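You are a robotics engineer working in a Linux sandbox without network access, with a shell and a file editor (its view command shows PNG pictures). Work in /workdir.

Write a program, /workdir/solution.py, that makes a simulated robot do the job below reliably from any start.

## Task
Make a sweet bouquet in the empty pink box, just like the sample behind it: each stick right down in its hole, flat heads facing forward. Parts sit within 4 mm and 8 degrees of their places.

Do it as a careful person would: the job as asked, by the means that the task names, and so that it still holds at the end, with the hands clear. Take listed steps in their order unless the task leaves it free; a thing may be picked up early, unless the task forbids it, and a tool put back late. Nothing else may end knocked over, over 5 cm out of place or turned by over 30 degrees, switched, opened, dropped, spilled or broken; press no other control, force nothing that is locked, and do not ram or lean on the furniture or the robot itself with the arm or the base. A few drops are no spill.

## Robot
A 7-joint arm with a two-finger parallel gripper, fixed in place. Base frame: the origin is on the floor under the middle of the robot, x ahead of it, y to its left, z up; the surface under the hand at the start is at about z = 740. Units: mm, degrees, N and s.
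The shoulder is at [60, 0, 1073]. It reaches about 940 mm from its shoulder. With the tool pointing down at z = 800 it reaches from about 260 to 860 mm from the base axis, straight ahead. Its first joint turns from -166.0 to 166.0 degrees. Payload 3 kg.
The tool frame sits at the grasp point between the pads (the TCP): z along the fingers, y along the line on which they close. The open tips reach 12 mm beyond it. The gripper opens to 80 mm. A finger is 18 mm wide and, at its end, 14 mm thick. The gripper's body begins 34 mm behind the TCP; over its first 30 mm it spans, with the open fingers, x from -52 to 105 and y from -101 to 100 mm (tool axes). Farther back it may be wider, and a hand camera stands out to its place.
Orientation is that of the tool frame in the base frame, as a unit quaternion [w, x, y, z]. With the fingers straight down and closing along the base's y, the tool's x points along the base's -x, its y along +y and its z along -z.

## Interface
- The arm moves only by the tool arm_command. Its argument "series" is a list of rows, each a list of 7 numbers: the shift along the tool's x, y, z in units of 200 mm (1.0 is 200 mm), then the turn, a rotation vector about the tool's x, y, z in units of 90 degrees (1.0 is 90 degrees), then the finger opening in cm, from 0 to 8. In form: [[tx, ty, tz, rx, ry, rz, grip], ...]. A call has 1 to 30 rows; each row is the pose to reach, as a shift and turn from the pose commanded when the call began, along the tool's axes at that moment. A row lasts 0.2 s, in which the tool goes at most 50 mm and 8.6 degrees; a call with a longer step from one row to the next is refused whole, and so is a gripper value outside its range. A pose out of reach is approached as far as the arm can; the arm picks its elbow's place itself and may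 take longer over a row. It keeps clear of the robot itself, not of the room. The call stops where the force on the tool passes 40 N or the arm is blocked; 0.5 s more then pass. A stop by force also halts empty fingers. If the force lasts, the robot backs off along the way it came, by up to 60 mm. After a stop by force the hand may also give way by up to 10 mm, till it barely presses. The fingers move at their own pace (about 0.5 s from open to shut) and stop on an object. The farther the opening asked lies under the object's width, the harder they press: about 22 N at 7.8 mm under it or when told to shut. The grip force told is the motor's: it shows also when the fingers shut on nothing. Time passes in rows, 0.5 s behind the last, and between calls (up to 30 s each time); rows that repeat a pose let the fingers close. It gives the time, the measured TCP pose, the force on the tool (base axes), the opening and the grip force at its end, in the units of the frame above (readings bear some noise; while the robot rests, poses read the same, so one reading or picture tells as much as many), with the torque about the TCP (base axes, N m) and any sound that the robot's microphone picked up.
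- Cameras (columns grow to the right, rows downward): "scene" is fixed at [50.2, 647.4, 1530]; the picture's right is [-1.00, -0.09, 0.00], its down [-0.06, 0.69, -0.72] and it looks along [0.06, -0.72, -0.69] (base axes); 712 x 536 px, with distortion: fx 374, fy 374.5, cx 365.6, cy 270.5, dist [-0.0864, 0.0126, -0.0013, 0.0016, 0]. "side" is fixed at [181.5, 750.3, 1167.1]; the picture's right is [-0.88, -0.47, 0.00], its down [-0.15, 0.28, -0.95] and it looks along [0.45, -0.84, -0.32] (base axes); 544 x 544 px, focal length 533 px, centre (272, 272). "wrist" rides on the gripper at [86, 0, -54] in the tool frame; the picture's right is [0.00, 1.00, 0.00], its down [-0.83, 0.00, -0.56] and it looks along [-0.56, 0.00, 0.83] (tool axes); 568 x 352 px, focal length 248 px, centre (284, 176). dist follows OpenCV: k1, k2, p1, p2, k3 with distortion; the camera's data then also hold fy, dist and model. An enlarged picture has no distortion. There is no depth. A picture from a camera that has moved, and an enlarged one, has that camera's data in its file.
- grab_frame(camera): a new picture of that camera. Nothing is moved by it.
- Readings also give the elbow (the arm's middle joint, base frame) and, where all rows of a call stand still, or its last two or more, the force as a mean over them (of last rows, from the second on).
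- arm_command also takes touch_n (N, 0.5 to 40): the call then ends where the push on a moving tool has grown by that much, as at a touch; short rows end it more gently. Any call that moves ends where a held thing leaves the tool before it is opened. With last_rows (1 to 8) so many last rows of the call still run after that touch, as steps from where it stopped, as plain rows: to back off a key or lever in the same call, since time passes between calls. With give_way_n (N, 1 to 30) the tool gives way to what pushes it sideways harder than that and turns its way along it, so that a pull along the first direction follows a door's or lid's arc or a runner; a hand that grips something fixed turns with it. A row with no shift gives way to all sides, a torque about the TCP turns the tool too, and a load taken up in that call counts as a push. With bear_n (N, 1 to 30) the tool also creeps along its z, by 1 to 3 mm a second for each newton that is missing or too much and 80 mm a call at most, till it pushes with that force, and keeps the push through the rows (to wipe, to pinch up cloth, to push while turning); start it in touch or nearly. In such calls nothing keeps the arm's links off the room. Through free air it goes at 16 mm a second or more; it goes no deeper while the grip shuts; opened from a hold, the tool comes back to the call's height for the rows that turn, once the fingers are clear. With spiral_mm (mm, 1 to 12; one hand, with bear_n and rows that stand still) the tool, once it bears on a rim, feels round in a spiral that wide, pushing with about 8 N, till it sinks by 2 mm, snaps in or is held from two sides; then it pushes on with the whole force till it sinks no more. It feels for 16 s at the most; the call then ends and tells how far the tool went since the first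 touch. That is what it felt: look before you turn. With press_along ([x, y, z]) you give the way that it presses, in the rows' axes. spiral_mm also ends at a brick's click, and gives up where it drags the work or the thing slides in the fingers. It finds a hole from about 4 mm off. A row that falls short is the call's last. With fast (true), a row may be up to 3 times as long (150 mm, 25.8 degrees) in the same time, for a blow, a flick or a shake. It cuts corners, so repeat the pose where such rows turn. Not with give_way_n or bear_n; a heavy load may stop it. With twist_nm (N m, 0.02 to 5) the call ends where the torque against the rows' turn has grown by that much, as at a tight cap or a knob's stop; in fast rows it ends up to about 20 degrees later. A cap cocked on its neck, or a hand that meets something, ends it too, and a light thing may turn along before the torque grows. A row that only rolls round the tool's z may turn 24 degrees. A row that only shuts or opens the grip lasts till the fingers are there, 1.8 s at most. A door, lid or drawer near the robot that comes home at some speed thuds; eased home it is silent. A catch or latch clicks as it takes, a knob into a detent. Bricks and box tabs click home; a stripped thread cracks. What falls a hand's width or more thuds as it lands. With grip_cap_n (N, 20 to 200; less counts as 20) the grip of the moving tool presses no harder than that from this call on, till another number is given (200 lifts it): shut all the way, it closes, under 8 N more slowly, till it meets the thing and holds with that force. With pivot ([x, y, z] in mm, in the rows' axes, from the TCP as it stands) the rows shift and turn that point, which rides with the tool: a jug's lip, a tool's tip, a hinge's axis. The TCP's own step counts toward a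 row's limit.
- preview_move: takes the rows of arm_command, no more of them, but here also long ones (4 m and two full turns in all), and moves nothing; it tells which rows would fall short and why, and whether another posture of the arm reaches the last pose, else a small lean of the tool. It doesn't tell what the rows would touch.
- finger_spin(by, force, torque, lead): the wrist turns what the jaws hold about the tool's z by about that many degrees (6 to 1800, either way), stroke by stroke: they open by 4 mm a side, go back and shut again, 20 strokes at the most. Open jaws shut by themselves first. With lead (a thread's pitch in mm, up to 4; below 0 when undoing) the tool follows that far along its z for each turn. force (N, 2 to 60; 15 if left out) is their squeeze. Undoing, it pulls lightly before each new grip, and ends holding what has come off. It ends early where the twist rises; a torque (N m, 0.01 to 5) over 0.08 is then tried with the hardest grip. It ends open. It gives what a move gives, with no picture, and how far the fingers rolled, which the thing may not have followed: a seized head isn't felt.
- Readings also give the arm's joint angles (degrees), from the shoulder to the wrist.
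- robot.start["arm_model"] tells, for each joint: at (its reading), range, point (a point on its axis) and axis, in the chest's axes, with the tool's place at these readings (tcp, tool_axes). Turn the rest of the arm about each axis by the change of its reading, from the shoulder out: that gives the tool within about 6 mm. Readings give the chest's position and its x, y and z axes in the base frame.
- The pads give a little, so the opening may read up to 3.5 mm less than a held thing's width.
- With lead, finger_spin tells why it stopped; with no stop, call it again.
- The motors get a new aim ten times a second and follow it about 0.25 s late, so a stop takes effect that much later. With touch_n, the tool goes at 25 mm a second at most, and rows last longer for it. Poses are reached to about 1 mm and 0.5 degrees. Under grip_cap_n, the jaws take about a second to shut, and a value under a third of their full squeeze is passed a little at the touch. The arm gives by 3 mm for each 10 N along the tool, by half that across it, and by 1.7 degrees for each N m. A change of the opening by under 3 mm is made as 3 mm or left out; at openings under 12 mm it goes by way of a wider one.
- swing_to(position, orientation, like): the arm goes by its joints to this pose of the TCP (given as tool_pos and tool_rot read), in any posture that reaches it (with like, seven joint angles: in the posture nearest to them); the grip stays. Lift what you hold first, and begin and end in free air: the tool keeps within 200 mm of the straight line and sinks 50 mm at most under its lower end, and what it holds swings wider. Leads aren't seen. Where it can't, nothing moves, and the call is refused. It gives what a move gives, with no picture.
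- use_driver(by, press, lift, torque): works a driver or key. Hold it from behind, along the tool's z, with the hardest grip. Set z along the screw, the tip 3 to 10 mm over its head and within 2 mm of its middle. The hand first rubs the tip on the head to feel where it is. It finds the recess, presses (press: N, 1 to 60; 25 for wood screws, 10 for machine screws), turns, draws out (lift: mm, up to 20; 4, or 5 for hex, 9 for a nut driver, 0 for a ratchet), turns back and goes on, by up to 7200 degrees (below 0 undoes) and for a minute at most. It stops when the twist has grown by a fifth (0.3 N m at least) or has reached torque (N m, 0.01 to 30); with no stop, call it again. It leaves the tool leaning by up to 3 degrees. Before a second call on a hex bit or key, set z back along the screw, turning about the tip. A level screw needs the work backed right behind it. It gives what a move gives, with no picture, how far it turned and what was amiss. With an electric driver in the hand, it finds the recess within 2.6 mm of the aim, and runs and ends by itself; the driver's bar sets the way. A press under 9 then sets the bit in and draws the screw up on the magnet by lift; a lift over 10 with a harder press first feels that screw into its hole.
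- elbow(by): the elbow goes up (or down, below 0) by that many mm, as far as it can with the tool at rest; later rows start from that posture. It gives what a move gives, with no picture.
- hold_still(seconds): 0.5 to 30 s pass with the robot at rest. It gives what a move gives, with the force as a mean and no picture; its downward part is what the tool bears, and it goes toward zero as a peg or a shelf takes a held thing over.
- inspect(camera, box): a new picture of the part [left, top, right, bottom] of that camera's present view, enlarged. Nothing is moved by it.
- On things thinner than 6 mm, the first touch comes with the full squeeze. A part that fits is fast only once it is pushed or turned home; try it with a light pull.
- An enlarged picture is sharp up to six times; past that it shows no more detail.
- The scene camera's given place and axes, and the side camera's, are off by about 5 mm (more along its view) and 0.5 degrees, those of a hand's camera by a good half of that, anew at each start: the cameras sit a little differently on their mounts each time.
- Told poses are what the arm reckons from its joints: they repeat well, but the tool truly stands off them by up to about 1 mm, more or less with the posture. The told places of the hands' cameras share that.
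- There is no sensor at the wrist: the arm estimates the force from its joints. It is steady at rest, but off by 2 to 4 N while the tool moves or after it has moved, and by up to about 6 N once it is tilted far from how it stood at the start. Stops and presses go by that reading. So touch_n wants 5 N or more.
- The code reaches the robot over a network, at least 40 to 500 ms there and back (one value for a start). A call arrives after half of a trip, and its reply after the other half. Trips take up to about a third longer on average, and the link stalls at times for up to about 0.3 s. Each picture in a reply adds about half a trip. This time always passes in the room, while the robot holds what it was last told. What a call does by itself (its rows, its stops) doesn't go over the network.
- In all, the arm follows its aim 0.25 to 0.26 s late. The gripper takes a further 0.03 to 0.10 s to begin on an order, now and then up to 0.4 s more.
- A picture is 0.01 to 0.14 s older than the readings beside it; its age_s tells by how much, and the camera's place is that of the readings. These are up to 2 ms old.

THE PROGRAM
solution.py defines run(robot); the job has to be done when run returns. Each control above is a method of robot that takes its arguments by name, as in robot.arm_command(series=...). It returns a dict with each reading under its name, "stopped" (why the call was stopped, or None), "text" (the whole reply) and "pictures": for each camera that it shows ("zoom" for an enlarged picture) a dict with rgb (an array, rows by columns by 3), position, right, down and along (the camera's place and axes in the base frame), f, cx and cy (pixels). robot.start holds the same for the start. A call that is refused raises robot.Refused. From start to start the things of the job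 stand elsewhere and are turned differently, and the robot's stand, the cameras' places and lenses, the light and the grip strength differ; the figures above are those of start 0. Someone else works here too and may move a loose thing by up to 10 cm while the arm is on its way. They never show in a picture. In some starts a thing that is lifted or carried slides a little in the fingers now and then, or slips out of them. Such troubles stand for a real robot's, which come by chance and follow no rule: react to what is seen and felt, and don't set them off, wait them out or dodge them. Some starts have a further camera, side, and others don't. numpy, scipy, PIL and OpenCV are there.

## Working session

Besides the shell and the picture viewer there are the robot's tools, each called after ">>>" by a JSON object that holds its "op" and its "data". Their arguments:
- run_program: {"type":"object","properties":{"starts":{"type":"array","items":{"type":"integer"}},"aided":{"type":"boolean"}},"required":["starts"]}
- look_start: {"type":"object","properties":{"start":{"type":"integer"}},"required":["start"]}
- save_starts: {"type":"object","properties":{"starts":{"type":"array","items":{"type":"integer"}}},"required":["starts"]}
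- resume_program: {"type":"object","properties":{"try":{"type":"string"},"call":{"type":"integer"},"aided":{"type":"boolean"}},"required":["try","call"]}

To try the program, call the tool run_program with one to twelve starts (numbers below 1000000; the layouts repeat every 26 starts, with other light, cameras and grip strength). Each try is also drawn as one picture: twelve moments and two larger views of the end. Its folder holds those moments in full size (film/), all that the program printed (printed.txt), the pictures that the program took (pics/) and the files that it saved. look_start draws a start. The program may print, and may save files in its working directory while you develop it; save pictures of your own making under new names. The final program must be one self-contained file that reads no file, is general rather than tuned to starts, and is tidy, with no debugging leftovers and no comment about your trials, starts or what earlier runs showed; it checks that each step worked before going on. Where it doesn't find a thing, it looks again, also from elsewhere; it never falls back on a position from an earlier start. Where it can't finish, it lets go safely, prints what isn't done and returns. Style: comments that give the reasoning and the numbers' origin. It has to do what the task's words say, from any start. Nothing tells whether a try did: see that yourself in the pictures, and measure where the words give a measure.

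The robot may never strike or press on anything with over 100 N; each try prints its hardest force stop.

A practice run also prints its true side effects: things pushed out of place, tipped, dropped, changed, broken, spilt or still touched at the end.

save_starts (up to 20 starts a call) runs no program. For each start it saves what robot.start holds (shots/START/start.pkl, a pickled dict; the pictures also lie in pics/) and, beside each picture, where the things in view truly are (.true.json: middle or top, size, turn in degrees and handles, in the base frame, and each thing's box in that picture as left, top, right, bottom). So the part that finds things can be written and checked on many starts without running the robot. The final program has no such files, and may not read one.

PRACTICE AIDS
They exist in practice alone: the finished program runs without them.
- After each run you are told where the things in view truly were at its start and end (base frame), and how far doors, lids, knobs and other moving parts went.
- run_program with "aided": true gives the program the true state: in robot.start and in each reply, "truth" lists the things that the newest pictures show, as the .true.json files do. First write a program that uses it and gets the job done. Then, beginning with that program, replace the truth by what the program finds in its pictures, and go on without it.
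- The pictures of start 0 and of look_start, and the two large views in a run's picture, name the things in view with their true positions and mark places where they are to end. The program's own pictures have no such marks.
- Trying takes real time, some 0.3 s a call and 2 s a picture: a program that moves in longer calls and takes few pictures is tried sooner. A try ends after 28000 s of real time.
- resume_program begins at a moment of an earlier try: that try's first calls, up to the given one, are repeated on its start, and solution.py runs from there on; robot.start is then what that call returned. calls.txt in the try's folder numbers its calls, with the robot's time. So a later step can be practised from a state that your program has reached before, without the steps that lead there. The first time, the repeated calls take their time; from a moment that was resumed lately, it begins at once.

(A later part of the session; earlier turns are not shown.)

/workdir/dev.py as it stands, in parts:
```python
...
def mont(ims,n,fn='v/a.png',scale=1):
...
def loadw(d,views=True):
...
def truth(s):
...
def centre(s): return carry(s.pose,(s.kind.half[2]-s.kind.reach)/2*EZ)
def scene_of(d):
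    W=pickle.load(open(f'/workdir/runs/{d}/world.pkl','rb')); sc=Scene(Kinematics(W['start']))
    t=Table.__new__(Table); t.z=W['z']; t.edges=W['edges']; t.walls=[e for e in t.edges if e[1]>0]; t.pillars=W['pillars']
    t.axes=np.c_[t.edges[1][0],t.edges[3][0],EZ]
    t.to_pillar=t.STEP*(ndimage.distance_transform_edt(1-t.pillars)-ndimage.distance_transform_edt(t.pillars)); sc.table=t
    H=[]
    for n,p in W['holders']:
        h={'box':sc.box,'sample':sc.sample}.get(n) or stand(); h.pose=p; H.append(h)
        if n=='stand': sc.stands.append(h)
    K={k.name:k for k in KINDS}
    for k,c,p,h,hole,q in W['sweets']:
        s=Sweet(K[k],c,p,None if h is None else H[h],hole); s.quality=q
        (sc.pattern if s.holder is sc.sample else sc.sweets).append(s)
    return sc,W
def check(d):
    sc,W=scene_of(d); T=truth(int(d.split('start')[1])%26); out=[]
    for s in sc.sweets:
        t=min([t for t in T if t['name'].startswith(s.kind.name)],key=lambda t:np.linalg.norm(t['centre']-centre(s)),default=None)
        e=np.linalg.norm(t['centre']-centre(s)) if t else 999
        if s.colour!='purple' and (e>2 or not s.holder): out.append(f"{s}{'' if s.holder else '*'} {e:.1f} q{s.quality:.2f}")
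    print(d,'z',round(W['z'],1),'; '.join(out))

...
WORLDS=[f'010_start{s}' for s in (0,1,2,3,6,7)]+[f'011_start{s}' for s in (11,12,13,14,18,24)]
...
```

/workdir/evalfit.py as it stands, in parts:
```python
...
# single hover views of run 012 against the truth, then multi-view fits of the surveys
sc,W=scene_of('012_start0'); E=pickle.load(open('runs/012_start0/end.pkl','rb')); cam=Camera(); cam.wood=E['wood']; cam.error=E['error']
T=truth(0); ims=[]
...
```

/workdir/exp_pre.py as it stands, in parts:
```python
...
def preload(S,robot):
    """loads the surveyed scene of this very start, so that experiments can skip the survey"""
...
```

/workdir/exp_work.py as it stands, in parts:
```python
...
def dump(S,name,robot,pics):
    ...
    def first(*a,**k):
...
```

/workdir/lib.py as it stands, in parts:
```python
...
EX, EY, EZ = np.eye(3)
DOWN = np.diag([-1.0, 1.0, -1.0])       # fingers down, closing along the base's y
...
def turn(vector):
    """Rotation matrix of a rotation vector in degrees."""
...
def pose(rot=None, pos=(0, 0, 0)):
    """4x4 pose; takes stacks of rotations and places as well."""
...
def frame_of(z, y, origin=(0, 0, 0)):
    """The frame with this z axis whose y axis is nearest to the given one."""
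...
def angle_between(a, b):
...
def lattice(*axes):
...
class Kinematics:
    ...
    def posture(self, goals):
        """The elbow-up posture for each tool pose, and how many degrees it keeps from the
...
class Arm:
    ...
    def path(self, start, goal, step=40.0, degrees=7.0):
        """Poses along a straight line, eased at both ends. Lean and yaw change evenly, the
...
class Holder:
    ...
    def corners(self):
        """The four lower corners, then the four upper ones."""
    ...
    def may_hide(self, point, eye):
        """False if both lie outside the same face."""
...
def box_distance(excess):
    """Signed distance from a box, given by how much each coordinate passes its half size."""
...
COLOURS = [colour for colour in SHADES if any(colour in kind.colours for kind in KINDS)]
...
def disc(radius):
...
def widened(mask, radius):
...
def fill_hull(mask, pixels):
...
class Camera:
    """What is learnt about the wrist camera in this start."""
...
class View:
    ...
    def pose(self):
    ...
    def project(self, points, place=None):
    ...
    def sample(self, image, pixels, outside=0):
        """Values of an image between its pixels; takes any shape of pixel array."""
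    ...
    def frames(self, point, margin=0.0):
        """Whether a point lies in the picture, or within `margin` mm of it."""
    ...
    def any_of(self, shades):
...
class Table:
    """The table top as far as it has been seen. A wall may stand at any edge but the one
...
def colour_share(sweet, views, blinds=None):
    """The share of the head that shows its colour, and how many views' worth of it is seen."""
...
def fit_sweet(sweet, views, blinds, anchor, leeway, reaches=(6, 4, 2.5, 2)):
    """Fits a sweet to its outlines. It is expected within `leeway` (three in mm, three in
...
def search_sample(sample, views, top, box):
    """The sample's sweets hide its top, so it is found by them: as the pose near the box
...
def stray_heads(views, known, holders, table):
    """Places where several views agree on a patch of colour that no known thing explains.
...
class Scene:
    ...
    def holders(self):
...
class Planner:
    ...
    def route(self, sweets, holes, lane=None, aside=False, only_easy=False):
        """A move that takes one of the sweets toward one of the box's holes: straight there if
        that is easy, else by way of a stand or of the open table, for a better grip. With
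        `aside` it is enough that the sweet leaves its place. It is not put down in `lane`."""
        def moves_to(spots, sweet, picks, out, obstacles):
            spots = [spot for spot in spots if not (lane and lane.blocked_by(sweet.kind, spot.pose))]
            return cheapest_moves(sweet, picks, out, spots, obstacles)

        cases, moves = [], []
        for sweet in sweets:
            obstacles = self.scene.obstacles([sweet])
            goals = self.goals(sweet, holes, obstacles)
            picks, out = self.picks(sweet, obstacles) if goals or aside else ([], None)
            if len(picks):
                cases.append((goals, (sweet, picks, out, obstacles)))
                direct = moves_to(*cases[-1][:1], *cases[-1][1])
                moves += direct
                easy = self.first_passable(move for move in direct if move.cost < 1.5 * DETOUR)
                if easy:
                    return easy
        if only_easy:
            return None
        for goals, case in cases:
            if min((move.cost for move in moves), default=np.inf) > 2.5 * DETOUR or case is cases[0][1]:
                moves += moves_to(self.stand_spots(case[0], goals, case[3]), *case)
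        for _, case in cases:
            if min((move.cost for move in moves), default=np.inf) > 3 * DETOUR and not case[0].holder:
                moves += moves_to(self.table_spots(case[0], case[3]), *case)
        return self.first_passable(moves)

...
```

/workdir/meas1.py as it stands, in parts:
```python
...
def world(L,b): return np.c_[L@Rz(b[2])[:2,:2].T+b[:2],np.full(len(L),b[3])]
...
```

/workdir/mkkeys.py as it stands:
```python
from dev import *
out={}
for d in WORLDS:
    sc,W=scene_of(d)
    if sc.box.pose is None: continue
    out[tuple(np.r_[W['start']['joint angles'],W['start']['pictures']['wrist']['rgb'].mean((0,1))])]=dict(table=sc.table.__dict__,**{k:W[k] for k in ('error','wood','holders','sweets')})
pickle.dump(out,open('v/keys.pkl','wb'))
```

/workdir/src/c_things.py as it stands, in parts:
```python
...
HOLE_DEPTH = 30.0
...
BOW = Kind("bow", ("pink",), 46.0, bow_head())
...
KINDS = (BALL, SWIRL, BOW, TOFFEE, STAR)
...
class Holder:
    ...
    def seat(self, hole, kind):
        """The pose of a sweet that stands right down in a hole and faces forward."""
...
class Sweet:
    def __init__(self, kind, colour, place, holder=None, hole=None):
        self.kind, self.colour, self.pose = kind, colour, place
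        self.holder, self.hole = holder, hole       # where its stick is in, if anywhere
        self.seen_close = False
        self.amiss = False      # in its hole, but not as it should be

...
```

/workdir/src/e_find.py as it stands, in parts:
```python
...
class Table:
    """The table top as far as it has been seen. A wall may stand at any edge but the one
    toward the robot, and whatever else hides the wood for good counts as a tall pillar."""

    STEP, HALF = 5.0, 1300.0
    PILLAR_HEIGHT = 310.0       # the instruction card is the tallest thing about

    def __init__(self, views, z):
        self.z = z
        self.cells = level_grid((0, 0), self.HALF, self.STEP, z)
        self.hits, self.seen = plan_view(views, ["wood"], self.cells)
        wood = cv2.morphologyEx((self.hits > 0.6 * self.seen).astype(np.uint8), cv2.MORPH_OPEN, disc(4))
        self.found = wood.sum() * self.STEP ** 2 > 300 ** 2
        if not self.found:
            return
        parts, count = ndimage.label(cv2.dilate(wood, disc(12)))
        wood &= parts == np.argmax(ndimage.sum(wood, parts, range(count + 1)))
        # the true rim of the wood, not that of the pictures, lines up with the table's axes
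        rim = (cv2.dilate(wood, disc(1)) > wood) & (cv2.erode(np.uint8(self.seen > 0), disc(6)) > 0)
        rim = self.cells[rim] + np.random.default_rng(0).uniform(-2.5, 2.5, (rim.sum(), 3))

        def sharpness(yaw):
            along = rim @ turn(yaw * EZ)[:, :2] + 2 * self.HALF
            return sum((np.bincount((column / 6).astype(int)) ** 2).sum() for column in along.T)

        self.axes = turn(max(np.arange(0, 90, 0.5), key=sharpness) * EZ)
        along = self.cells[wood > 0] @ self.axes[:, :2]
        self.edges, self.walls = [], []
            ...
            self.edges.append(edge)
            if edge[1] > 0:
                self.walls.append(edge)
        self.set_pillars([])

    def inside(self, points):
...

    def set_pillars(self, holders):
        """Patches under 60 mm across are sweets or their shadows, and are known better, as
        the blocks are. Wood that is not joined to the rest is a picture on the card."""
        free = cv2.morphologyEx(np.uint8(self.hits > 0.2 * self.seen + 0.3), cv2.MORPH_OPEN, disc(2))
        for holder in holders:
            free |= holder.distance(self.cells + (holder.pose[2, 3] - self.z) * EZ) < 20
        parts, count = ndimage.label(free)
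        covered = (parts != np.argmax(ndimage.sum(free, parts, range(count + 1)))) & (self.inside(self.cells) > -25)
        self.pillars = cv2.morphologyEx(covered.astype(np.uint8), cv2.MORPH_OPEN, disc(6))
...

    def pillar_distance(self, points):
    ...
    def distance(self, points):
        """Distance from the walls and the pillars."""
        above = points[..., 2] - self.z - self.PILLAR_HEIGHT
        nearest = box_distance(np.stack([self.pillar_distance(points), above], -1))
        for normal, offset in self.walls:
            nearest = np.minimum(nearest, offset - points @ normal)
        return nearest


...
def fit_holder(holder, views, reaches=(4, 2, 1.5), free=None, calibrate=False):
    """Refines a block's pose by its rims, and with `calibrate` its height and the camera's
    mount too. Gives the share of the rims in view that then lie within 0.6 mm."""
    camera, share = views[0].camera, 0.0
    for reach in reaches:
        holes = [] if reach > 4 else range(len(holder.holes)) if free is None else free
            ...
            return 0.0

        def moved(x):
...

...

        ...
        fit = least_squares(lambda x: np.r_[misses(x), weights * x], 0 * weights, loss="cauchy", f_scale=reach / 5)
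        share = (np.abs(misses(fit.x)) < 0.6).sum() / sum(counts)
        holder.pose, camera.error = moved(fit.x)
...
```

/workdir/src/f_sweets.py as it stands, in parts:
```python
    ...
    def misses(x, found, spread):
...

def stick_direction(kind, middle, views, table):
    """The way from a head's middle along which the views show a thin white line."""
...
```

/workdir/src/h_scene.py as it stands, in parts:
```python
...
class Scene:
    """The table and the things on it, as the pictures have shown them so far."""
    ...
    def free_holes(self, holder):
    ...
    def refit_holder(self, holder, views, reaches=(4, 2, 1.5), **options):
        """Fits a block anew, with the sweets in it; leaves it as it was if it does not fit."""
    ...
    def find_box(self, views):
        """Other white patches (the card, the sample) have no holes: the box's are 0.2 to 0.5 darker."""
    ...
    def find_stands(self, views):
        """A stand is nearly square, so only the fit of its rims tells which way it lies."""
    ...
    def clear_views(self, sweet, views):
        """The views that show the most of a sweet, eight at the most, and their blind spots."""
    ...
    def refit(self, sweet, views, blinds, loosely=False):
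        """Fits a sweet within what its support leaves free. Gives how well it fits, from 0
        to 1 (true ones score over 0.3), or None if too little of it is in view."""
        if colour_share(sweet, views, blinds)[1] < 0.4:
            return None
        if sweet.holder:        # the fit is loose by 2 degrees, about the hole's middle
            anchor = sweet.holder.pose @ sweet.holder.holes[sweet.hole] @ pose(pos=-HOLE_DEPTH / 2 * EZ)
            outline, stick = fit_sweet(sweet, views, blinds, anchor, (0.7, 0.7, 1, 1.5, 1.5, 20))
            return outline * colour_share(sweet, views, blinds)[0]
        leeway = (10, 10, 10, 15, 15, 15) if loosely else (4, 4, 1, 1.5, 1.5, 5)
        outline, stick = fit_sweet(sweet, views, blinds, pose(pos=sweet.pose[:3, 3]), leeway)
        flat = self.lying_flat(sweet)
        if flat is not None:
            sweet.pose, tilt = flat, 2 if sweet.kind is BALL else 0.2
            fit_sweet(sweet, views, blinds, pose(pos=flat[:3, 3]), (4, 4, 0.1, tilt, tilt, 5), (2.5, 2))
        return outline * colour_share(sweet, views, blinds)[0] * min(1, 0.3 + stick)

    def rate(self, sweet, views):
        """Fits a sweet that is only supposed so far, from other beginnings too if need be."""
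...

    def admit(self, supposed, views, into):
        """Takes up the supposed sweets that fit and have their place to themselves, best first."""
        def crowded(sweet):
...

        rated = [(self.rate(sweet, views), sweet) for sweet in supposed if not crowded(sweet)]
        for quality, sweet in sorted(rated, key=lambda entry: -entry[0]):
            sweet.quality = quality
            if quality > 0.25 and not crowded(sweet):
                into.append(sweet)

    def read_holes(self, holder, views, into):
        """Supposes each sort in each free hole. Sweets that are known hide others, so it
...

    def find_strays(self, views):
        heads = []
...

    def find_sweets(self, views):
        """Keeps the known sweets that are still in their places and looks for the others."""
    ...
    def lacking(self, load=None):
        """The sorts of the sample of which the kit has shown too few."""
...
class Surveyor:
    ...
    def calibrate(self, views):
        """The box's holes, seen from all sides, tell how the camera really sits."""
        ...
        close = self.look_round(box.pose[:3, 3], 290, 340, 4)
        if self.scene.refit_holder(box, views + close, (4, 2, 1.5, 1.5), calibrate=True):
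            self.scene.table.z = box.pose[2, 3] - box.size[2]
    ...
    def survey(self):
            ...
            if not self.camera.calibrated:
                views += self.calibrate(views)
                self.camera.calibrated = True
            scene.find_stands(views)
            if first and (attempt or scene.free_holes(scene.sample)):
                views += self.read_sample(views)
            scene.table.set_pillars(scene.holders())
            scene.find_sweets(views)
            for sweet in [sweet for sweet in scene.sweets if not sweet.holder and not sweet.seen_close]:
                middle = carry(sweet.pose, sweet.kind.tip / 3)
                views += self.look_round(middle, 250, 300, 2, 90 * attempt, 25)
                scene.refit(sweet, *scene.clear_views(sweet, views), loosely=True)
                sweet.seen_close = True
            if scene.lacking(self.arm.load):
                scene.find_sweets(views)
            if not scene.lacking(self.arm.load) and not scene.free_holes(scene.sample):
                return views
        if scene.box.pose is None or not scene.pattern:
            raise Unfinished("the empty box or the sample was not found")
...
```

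```bash
cd /workdir
cat > t.py <<'E'
from dev import *
for d in ('010_start7','010_start0','013_start9'):
    sc,W=scene_of(d); M=sc.model; print(d,M.points[0],M.points[1],M.low,M.high)
    for s in sc.sweets:
        if not s.holder: print(s,s.pose[:3,3],np.linalg.norm(s.pose[:2,3]).round())
    for lean in (0,10,20,30,45,60):
        rs=np.arange(700,1100,5.); T=pose(np.tile(turn(-lean*EY)@DOWN,(len(rs),1,1)),np.c_[rs,0*rs,0*rs+752]); q,sl=M.posture(T)
        print(lean,rs[sl>4].max(),rs[sl>0].max(),q[sl>0][-1])
E
OMP_NUM_THREADS=1 python3 t.py
```

```text
010_start7 [  60.    0. 1073.] [  60.    0. 1073.] [-164.  -99. -164.    6. -164.  -33. -209.] [164.  99. 164. 174. 164. 179. 119.]
orange toffee [401.5 701.5 746.9] 808.0
red ball [671.9 168.2 753.5] 693.0
orange toffee [170.5 803.9 746.9] 822.0
blue swirl [685.2 353.9 840.2] 771.0
yellow ball [590.2 201.8 753.5] 624.0
0 855.0 855.0 [ 0.  78.5  0.  37.8 -0.  63.7 -0. ]
10 885.0 885.0 [ 0.  78.9  0.  39.8 -0.  51.3 -0. ]
20 915.0 915.0 [ 0.  85.3  0.  31.5 -0.  43.1 -0. ]
30 930.0 930.0 [ 0.  83.4  0.  39.7 -0.  26.9 -0. ]
45 945.0 945.0 [ 0.  89.3  0.  36.6 -0.   9.1 -0. ]
60 935.0 935.0 [  0.   92.7   0.   39.5   0.  -12.2  -0. ]
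010_start0 [  60.    0. 1073.] [  60.    0. 1073.] [-164.  -99. -164.    6. -164.  -33. -209.] [164.  99. 164. 174. 164. 179. 119.]
pink swirl [ 686.3 -129.7  746.3] 698.0
blue swirl [ 679.  -208.   746.4] 710.0
0 855.0 855.0 [-0.  78.5  0.  37.7 -0.  63.7 -0. ]
10 885.0 885.0 [-0.  78.9  0.  39.8 -0.  51.3 -0. ]
20 915.0 915.0 [-0.  85.4  0.  31.4 -0.  43.2 -0. ]
30 930.0 930.0 [-0.  83.4  0.  39.6  0.  27.  -0. ]
45 945.0 945.0 [-0.  89.2  0.  36.7 -0.   9.1 -0. ]
60 935.0 940.0 [-0.  98.9  0.  27.7 -0.  -6.6 -0. ]
013_start9 [  59.8    0.1 1072.9] [  59.8    0.1 1072.9] [-164.  -99. -164.    6. -164.  -33. -209.] [164.  99. 164. 174. 164. 179. 119.]
orange toffee [641.3 563.5 746.8] 854.0
blue swirl [476.8 622.8 781.9] 784.0
orange toffee [795.4 352.1 746.8] 870.0
blue swirl [798.4 314.2 745.8] 858.0
0 855.0 855.0 [-0.  78.7 -0.  37.4 -0.  63.9 -0. ]
10 885.0 885.0 [-0.  79.1 -0.  39.5 -0.  51.4 -0. ]
20 910.0 915.0 [-0.  85.8 -0.  30.6 -0.  43.5 -0. ]
30 930.0 930.0 [-0.  83.5 -0.  39.4 -0.  27.1 -0. ]
45 945.0 945.0 [-0.  89.4  0.  36.4  0.   9.2 -0. ]
60 935.0 935.0 [ -0.   92.7   0.   39.4  -0.  -12.1  -0. ]
```

```bash
cd /workdir && cp -r src v/src_ctx4 && python3 - <<'E'
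import re
def sub(f,a,b):
    s=open(f).read(); assert a in s,(f,a); open(f,'w').write(s.replace(a,b,1))
f='src/e_find.py'
sub(f,'''    """The table top as far as it has been seen. A wall may stand at any edge but the one
    toward the robot, and whatever else hides the wood for good counts as a tall pillar."""

    STEP, HALF = 5.0, 1300.0
    PILLAR_HEIGHT = 310.0       # the instruction card is the tallest thing about
''','''    """The table top as far as it has been seen. A wall may stand at any edge but the one
    toward the robot, and whatever else hides the wood for good counts as a pillar of the
    instruction card's height and lean, as that is the only tall thing about."""

    STEP, HALF = 5.0, 1300.0
    PILLAR_HEIGHT = 310.0
    PILLAR_LEAN = np.tan(np.radians(26))    # the card leans back by 30 degrees
''')
sub(f,'''            if edge[1] > 0:
                self.walls.append(edge)
        self.set_pillars([])
''','''            if edge[1] > 0:
                self.walls.append(edge)
        self.set_pillars([], [])
''')
sub(f,'''    def set_pillars(self, holders):
        """Patches under 60 mm across are sweets or their shadows, and are known better, as
        the blocks are. Wood that is not joined to the rest is a picture on the card."""
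''','''    def set_pillars(self, holders, sweets):
        """Patches under 60 mm across are sweets or their shadows, and are known better, as
        the blocks are. Wood that is not joined to the rest is a picture on the card."""
''')
sub(f,'''        parts, count = ndimage.label(free)
''','''        for sweet in sweets:
            free |= np.linalg.norm((self.cells - sweet.pose[:3, 3])[..., :2], axis=-1) < sweet.kind.half.max()
        parts, count = ndimage.label(free)
''')
sub(f,'''        """Distance from the walls and the pillars."""
        above = points[..., 2] - self.z - self.PILLAR_HEIGHT
        nearest = box_distance(np.stack([self.pillar_distance(points), above], -1))
        for normal, offset in self.walls:
            nearest = np.minimum(nearest, offset - points @ normal)
''','''        """Distance from the pillars and from the walls, which stand 20 mm off the edges."""
        height = points[..., 2] - self.z
        to_robot = min(self.edges, key=lambda edge: edge[1])[0]
        level = self.pillar_distance(points + (self.PILLAR_LEAN * height)[..., None] * to_robot)
        nearest = box_distance(np.stack([level / np.hypot(1, self.PILLAR_LEAN), height - self.PILLAR_HEIGHT], -1))
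        for normal, offset in self.walls:
            nearest = np.minimum(nearest, offset + 10 - points @ normal)
''')
sub(f,'''    mount too. Gives the share of the rims in view that then lie within 0.6 mm."""
    camera, share = views[0].camera, 0.0
''','''    mount too. Gives the share of the rims in view that then lie within 0.6 mm, or within
    2.5 mm as long as the mount is only told."""
    camera, share = views[0].camera, 0.0
    tolerance = 0.6 if calibrate or camera.calibrated else 2.5
''')
sub(f,"(np.abs(misses(fit.x)) < 0.6)","(np.abs(misses(fit.x)) < tolerance)")

f='src/f_sweets.py'
s=open(f).read(); a=s.index('def stick_direction(')
s=s[:a]+'''def stick_directions(kind, middle, views, holders, table):
    """The ways from a head's middle along which the views show a thin white line, and which
    do not lead through the table or a block's side: the best three, 10 degrees apart or more."""
    azimuth, slant = np.radians(lattice(np.arange(0, 360, 3), np.arange(-84, 45, 4))).T
    ways = np.c_[np.cos(slant) * np.cos(azimuth), np.cos(slant) * np.sin(azimuth), np.sin(slant)]
    points = middle + ways[:, None] * np.linspace(kind.neck + 6, kind.reach - 3, 12)[:, None]
    possible = points[:, -1, 2] > table.z - 5
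    for holder in holders:
        possible &= (holder.distance(points).min(1) > -4) | (ways[:, 2] < -0.7)
    ways, points, hits, seen = ways[possible], points[possible], 0, 0
    for view in views:
        if view.frames(middle, 30):
            scale = view.scale(middle)
            lines = cv2.morphologyEx(-view.tone[..., 1], cv2.MORPH_TOPHAT, disc(4 * scale + 1))
            lines = cv2.GaussianBlur(np.clip(lines * 5, 0, 1) * (1 - view.any_of(COLOURS)), (0, 0), 1.5 * scale)
            blind = view.hidden.copy()
            for holder in holders:
                if holder.may_hide(middle, view.eye):
                    fill_hull(blind, view.project(holder.corners()))
            pixels = view.project(points)
            shown = view.sample(widened(blind, 2 * scale), pixels, outside=1) < 0.5
            hits, seen = hits + shown * view.sample(lines, pixels), seen + shown
    score, found = np.sqrt(hits / (seen + 0.5) + np.zeros(points.shape[:2])).sum(1), []
    while len(found) < 3 and score.max(initial=0) > 0:
        found.append(ways[score.argmax()])
        score[angle_between(ways, found[-1]) < 10] = 0
    return found
'''
open(f,'w').write(s)
E
cat > t.py <<'E'
from dev import *
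for d in WORLDS:
    sc,W=scene_of(d)
    if sc.box.pose is None: continue
    _,cam,views=loadw(d); T=truth(int(d.split('start')[1])%26); out=[]
    for s in sc.sweets:
        if s.holder or s.quality<.35 and s.colour=='yellow': continue
        row=[]
        for vs in (views[:18],views):
            ways=stick_directions(s.kind,s.pose[:3,3],vs,sc.holders(),sc.table)
            row.append([int(angle_between(w,-s.pose[:3,2])) for w in ways])
        if max(row[0][0],row[1][0])>5: out.append(f'{s} {row}')
    print(d,out)
E
time OMP_NUM_THREADS=1 python3 t.py
```

```text
010_start0 []
010_start1 []
010_start2 []
010_start3 []
013_start4 []
013_start5 ['pink swirl [[6, 6, 18], [2, 11, 23]]']
010_start6 ['blue swirl [[94, 102, 1], [1, 94, 102]]']
010_start7 []
013_start8 []
013_start9 []
013_start10 ['blue swirl [[97, 5, 5], [4, 97, 85]]']
011_start11 []
011_start12 []
011_start13 []
011_start14 []
013_start15 []
013_start16 []
014_start17 []
011_start18 []
014_start20 []
014_start21 ['green ball [[24, 44, 8], [25, 76, 18]]', 'blue swirl [[17, 37, 90], [13, 1, 90]]']
014_start22 []
014_start23 ['blue swirl [[105, 99, 90], [105, 99, 26]]']
011_start24 []
014_start25 []
real	0m33.368s
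user	0m31.295s
sys	0m1.321s
```

```bash
cd /workdir && cat > t.py <<'E'
from dev import *
sc,W=scene_of('012_start0'); E=pickle.load(open('runs/012_start0/end.pkl','rb')); cam=Camera(); cam.wood=E['wood']; cam.error=E['error']
ims=[]
for i in range(46,len(E['pics'])):
    v=View(E['pics'][i][0],cam,E['pics'][i][1]); ims.append(cv2.putText(v.rgb.copy(),str(i),(5,25),0,.8,(0,0,0),2))
mont(ims[:24],6,'v/a.png',0.58)
E
OMP_NUM_THREADS=1 python3 t.py; cat runs/012_start0/log.txt | tail -42
```

```text
   holder True [ 0.2 -0.5] 0.1
   down -1.6 stopped in row 4: the force on the tool changed by as much as was asked; the commanded pose now lies on the row's line, as far along as the tool got [-2.   1.5  2.2]
   seat 17.3 [-3.3  0.5 -0.3] [-0.2 -2.  -4.7]
pink swirl loose->stand 8 edge tilt 90 lean 0,90 cost 22.1 pic 54
   sight 67.5 [ 0.   1.2 -0. ] 0.1
   shut True 38.9 40.0 [-0.7  0.2 -0.6] [0.2 1.3 0.3]
   load [50.  87.5] head [ 0.5 -0.1  0.8] turn [0.8 0.3 0. ] tip [ 0.5 -0.   1.4] w 38.9
   load [ 62.1 100. ] head [ 0.6 -0.1  0.5] turn [0.3 0.7 0.2] tip [0.3 0.2 0.1] w 38.9
   holder False [0. 0.] 0.0
   down -1.3 stopped in row 4: the force on the tool changed by as much as was asked; the commanded pose now lies on the row's line, as far along as the tool got [-1.9  2.   1.9]
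   seat 61.6 [0.6 1.7 0.4] [-1.   0.5  6.6]
pink swirl stand->box 7 face tilt 0 lean 1,4 cost 0.0 pic 58
   holder True [ 0.3 -0.1] 0.6
   sight 42.0 [-0.3  2.  -0.1] 5.0
   shut True 11.9 12.0 [-2.   0.4  0.9] [-0.9  0.8  0.1]
   load [18.8 90.5] head [ 0.3 -0.   0.6] turn [ 1.1 -0.1  0.1] tip [ 0.  -2.   0.6] w 11.9
   load [37.5 85.7] head [ 0.1 -0.   0.3] turn [-0.2 -0.1  0.4] tip [-0.1  0.3  0.3] w 11.9
   holder True [0.1 0.8] 0.0
   down -0.7 stopped in row 4: the force on the tool changed by as much as was asked; the commanded pose now lies on the row's line, as far along as the tool got [-1.4  1.1  0.3]
   seat 57.7 [-0.9  2.3  0.1] [-1.5 -0.5  1.9]
gold star stand->stand 6 face tilt 0 lean 1,0 cost 6.0 pic 62
   holder True [0.1 0.3] 0.3
   sight 81.4 [-0.   0.3 -0. ] 1.0
   shut True 11.9 12.0 [-0.8  0.8 -0.1] [-0.1  0.6 -1.1]
   load [72.7 81.8] head [ 0.3 -0.   0.6] turn [ 0.2 -0.2 -0.1] tip [-0.  -0.5  0.6] w 11.9
   load [ 72.7 106.1] head [0.  0.  0.2] turn [0.1 1.3 0.1] tip [ 3.1 -0.3  0.2] w 11.9
   holder True [-2.3  0.4] 0.7
   down -0.8 stopped in row 4: the force on the tool changed by as much as was asked; the commanded pose now lies on the row's line, as far along as the tool got [-0.6  0.9 -0.8]
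   seat 88.2 [-1.5 -3.6 -0.2] [ 1.5 -0.6 -0.3]
blue swirl loose->stand 2 edge tilt 76 lean 15,76 cost 19.6 pic 66
   sight 6.7 [-0.2  1.9 -0. ] 0.7
Traceback (most recent call last):
  File "solution.py", line 1982, in run
    try: S.work()
         ~~~~~~^^
  File "solution.py", line 1953, in work
    self.take(move)
    ~~~~~~~~~^^^^^^
  File "solution.py", line 1890, in take
    raise Surprise(f"a {sweet} is not as it was")
<run_path>.Surprise: a blue swirl is not as it was
```

View /workdir/v/a.png

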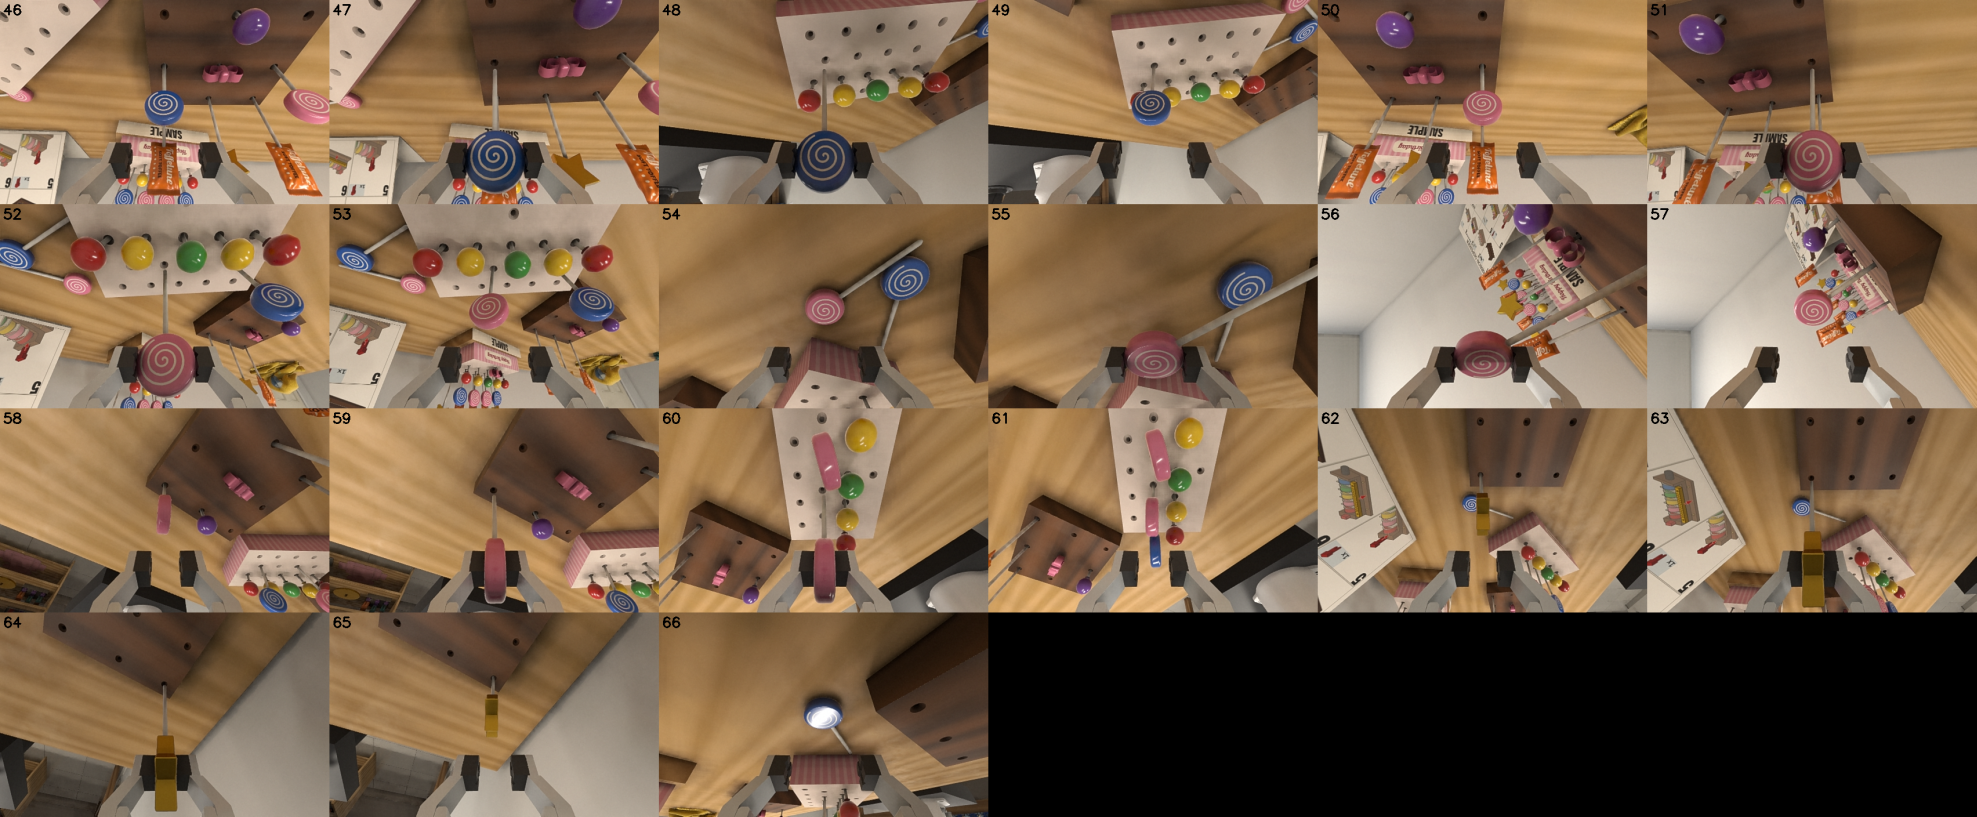

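```bash
cd /workdir && python3 - <<'E'
def sub(f,a,b):
    s=open(f).read(); assert a in s,(f,a); open(f,'w').write(s.replace(a,b,1))
f='src/h_scene.py'
sub(f,'''        """Fits a sweet within what its support leaves free. Gives how well it fits, from 0
        to 1 (true ones score over 0.3), or None if too little of it is in view."""
        if colour_share(sweet, views, blinds)[1] < 0.4:
            return None
        if sweet.holder:        # the fit is loose by 2 degrees, about the hole's middle
            anchor = sweet.holder.pose @ sweet.holder.holes[sweet.hole] @ pose(pos=-HOLE_DEPTH / 2 * EZ)
            outline, stick = fit_sweet(sweet, views, blinds, anchor, (0.7, 0.7, 1, 1.5, 1.5, 20))
            return outline * colour_share(sweet, views, blinds)[0]
''','''        """Fits a sweet within what its support leaves free. Gives how well it fits, from 0
        to 1 (true ones score over 0.3), or None if too little of it is in view. For a sweet
        that is known, a third of its colour will do, as glare may take the rest."""
        def coloured():
            return min(1, colour_share(sweet, views, blinds)[0] * (1 if loosely else 3))

        if colour_share(sweet, views, blinds)[1] < 0.4:
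            return None
        if sweet.holder:        # a stick is loose in its hole by 2 degrees, about the hole's middle
            anchor = sweet.holder.pose @ sweet.holder.holes[sweet.hole] @ pose(pos=-HOLE_DEPTH / 2 * EZ)
            spin = 20 if len(views) > 1 else 3      # one view hardly shows how a face is turned
            return fit_sweet(sweet, views, blinds, anchor, (0.7, 0.7, 1, 1.5, 1.5, spin))[0] * coloured()
''')
sub(f,"return outline * colour_share(sweet, views, blinds)[0] * min(1, 0.3 + stick)","return outline * coloured() * min(1, 0.3 + stick)")
sub(f,'''        rated = [(self.rate(sweet, views), sweet) for sweet in supposed if not crowded(sweet)]
        for quality, sweet in sorted(rated, key=lambda entry: -entry[0]):
            sweet.quality = quality
            if quality > 0.25 and not crowded(sweet):
                into.append(sweet)
''','''        supposed = [sweet for sweet in supposed if not crowded(sweet)]
        for sweet in supposed:
            sweet.quality = self.rate(sweet, views)
        for sweet in sorted(supposed, key=lambda sweet: -sweet.quality - 0.15 * bool(sweet.holder)):
            if sweet.quality > least and not crowded(sweet):
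                into.append(sweet)
''')
sub(f,'''    def admit(self, supposed, views, into):
        """Takes up the supposed sweets that fit and have their place to themselves, best first."""''',
'''    def admit(self, supposed, views, into, least=0.25):
        """Takes up the supposed sweets that fit and have their place to themselves, best
        first; a stick in a hole is likelier than a loose one."""''')
s=open(f).read(); a=s.index('    def find_strays('); b=s.index('    def find_sweets(')
s=s[:a]+'''    def bearers(self, colour, middle, views):
        """The sweets that a head of this colour at this place may belong to."""
        supposed = []
        for kind in [kind for kind in KINDS if colour in kind.colours]:
            supposed += [Sweet(kind, colour, frame_of(-way, EZ, middle))
                         for way in stick_directions(kind, middle, views, self.holders(), self.table)]
            supposed += [Sweet(kind, colour, holder.seat(hole, kind), holder, hole)
                         for holder in (self.box, *self.stands) for hole in self.free_holes(holder)
                         if np.linalg.norm(holder.seat(hole, kind)[:3, 3] - middle) < 10]
        return supposed

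    def find_strays(self, views):
        heads = []
        for colour, middle in stray_heads(views, self.sweets + self.pattern, self.holders(), self.table):
            if all(other != colour or np.linalg.norm(middle - place) > 15 for other, place in heads):
                heads.append((colour, middle))
        self.admit([sweet for head in heads for sweet in self.bearers(*head, views)], views, self.sweets)

    def review(self, sweet, views):
        """Decides anew, with close views, what a loose head belongs to, if to a sweet at all."""
        self.sweets.remove(sweet)
        count = len(self.sweets)
        self.admit([sweet] + self.bearers(sweet.colour, sweet.pose[:3, 3], views), views, self.sweets,
                   0.25 if sweet.kind is BOW else 0.35)
        del self.sweets[count + 1:]
        for found in self.sweets[count:]:
            found.seen_close = True

'''+s[b:]
open(f,'w').write(s)
sub(f,'''                scene.refit(sweet, *scene.clear_views(sweet, views), loosely=True)
                sweet.seen_close = True
''','''                scene.review(sweet, views)
''')
sub(f,'''                views += self.calibrate(views)
                self.camera.calibrated = True
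''','''                views += self.calibrate(views)
                self.camera.calibrated = True
                scene.table = Table(views, scene.table.z)
''')
sub(f,'''            scene.table.set_pillars(scene.holders())
            scene.find_sweets(views)
''','''            scene.table.set_pillars(scene.holders(), scene.sweets)
            scene.find_sweets(views)
''')
sub(f,'''            if not scene.lacking(self.arm.load) and not scene.free_holes(scene.sample):
                return views
''','''            scene.table.set_pillars(scene.holders(), scene.sweets)
            if not scene.lacking(self.arm.load) and not scene.free_holes(scene.sample):
                return views
''')
sub(f,"views + close, (4, 2, 1.5, 1.5), calibrate=True)","views + close, (8, 4, 4, 2, 1.5, 1.5), calibrate=True)")
sub('src/c_things.py','''        self.seen_close = False
''','''        self.quality, self.seen_close = 0.0, False
''')
E
cat > resurvey.py <<'E'
"""Runs the survey's reasoning again on the saved pictures of each world -> v/w/N.pkl"""
import sys; sys.path.insert(0,'/workdir')
from dev import *
import os; os.makedirs('v/w',exist_ok=True)
for d in sys.argv[1:]:
    t0=time.time(); old,W=scene_of(d,raw=True); _,cam,views=loadw(d); sc=Scene(old.model); n=int(d.split('start')[1])
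    wide=[v for v in views if v.f<260]; sc.table=Table(wide,W['z'])
    if old.box.pose is None:
        cam.calibrated=False; sc.find_box(views); sc.refit_holder(sc.box,views[:30],(8,4,4,2,1.5,1.5),calibrate=True); cam.calibrated=True
        sc.table=Table(wide,sc.box.pose[2,3]-45); sc.find_stands(views); search_sample(sc.sample,views,sc.table.z+79,sc.box); sc.refit_holder(sc.sample,views,(8,4,2)); sc.read_holes(sc.sample,views,sc.pattern)
    else: sc.box,sc.sample,sc.stands,sc.pattern=old.box,old.sample,old.stands,old.pattern
    sc.table.set_pillars(sc.holders(),[]); sc.find_sweets(wide[:18]); first=sc.lacking()
    if first: sc.find_sweets(views)
    for s in [s for s in sc.sweets if not s.holder]: sc.review(s,views)
    sc.table.set_pillars(sc.holders(),sc.sweets)
    H=lambda h: None if h is None else sc.holders().index(h)
    pickle.dump(dict(start=W['start'],error=cam.error,wood=cam.wood,z=sc.table.z,edges=sc.table.edges,pillars=sc.table.pillars,aim=W['aim'],
        holders=[(h.name,h.pose) for h in sc.holders()],sweets=[(s.kind.name,s.colour,s.pose,H(s.holder),s.hole,s.quality) for s in sc.sweets+sc.pattern]),open(f'v/w/{n}.pkl','wb'))
    print(round(time.time()-t0),'s',len(sc.sweets),first,sc.lacking(),end=' '); check(d); sys.stdout.flush()
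E
python3 - <<'E'
s=open('/workdir/dev.py').read()
s=s.replace("""def scene_of(d):
    W=pickle.load(open(f'/workdir/runs/{d}/world.pkl','rb'));""","""def scene_of(d,raw=False):
    import os; fn=f"/workdir/v/w/{d.split('start')[1]}.pkl"
    W=pickle.load(open(fn if d in WORLDS and not raw and os.path.exists(fn) else f'/workdir/runs/{d}/world.pkl','rb'));""")
s=s.replace("(e>2 or not s.holder)","(e>3 or not s.holder)")
open('/workdir/dev.py','w').write(s)
E
L=$(python3 -c "from dev import *; print(*WORLDS)"); set -- $L
(OMP_NUM_THREADS=1 python3 resurvey.py ${@:1:13} > v/rs1.txt 2>&1 &) ; sleep 3; (OMP_NUM_THREADS=1 python3 resurvey.py ${@:14} > v/rs2.txt 2>&1 &); sleep 5; echo started
```

```text
started
```

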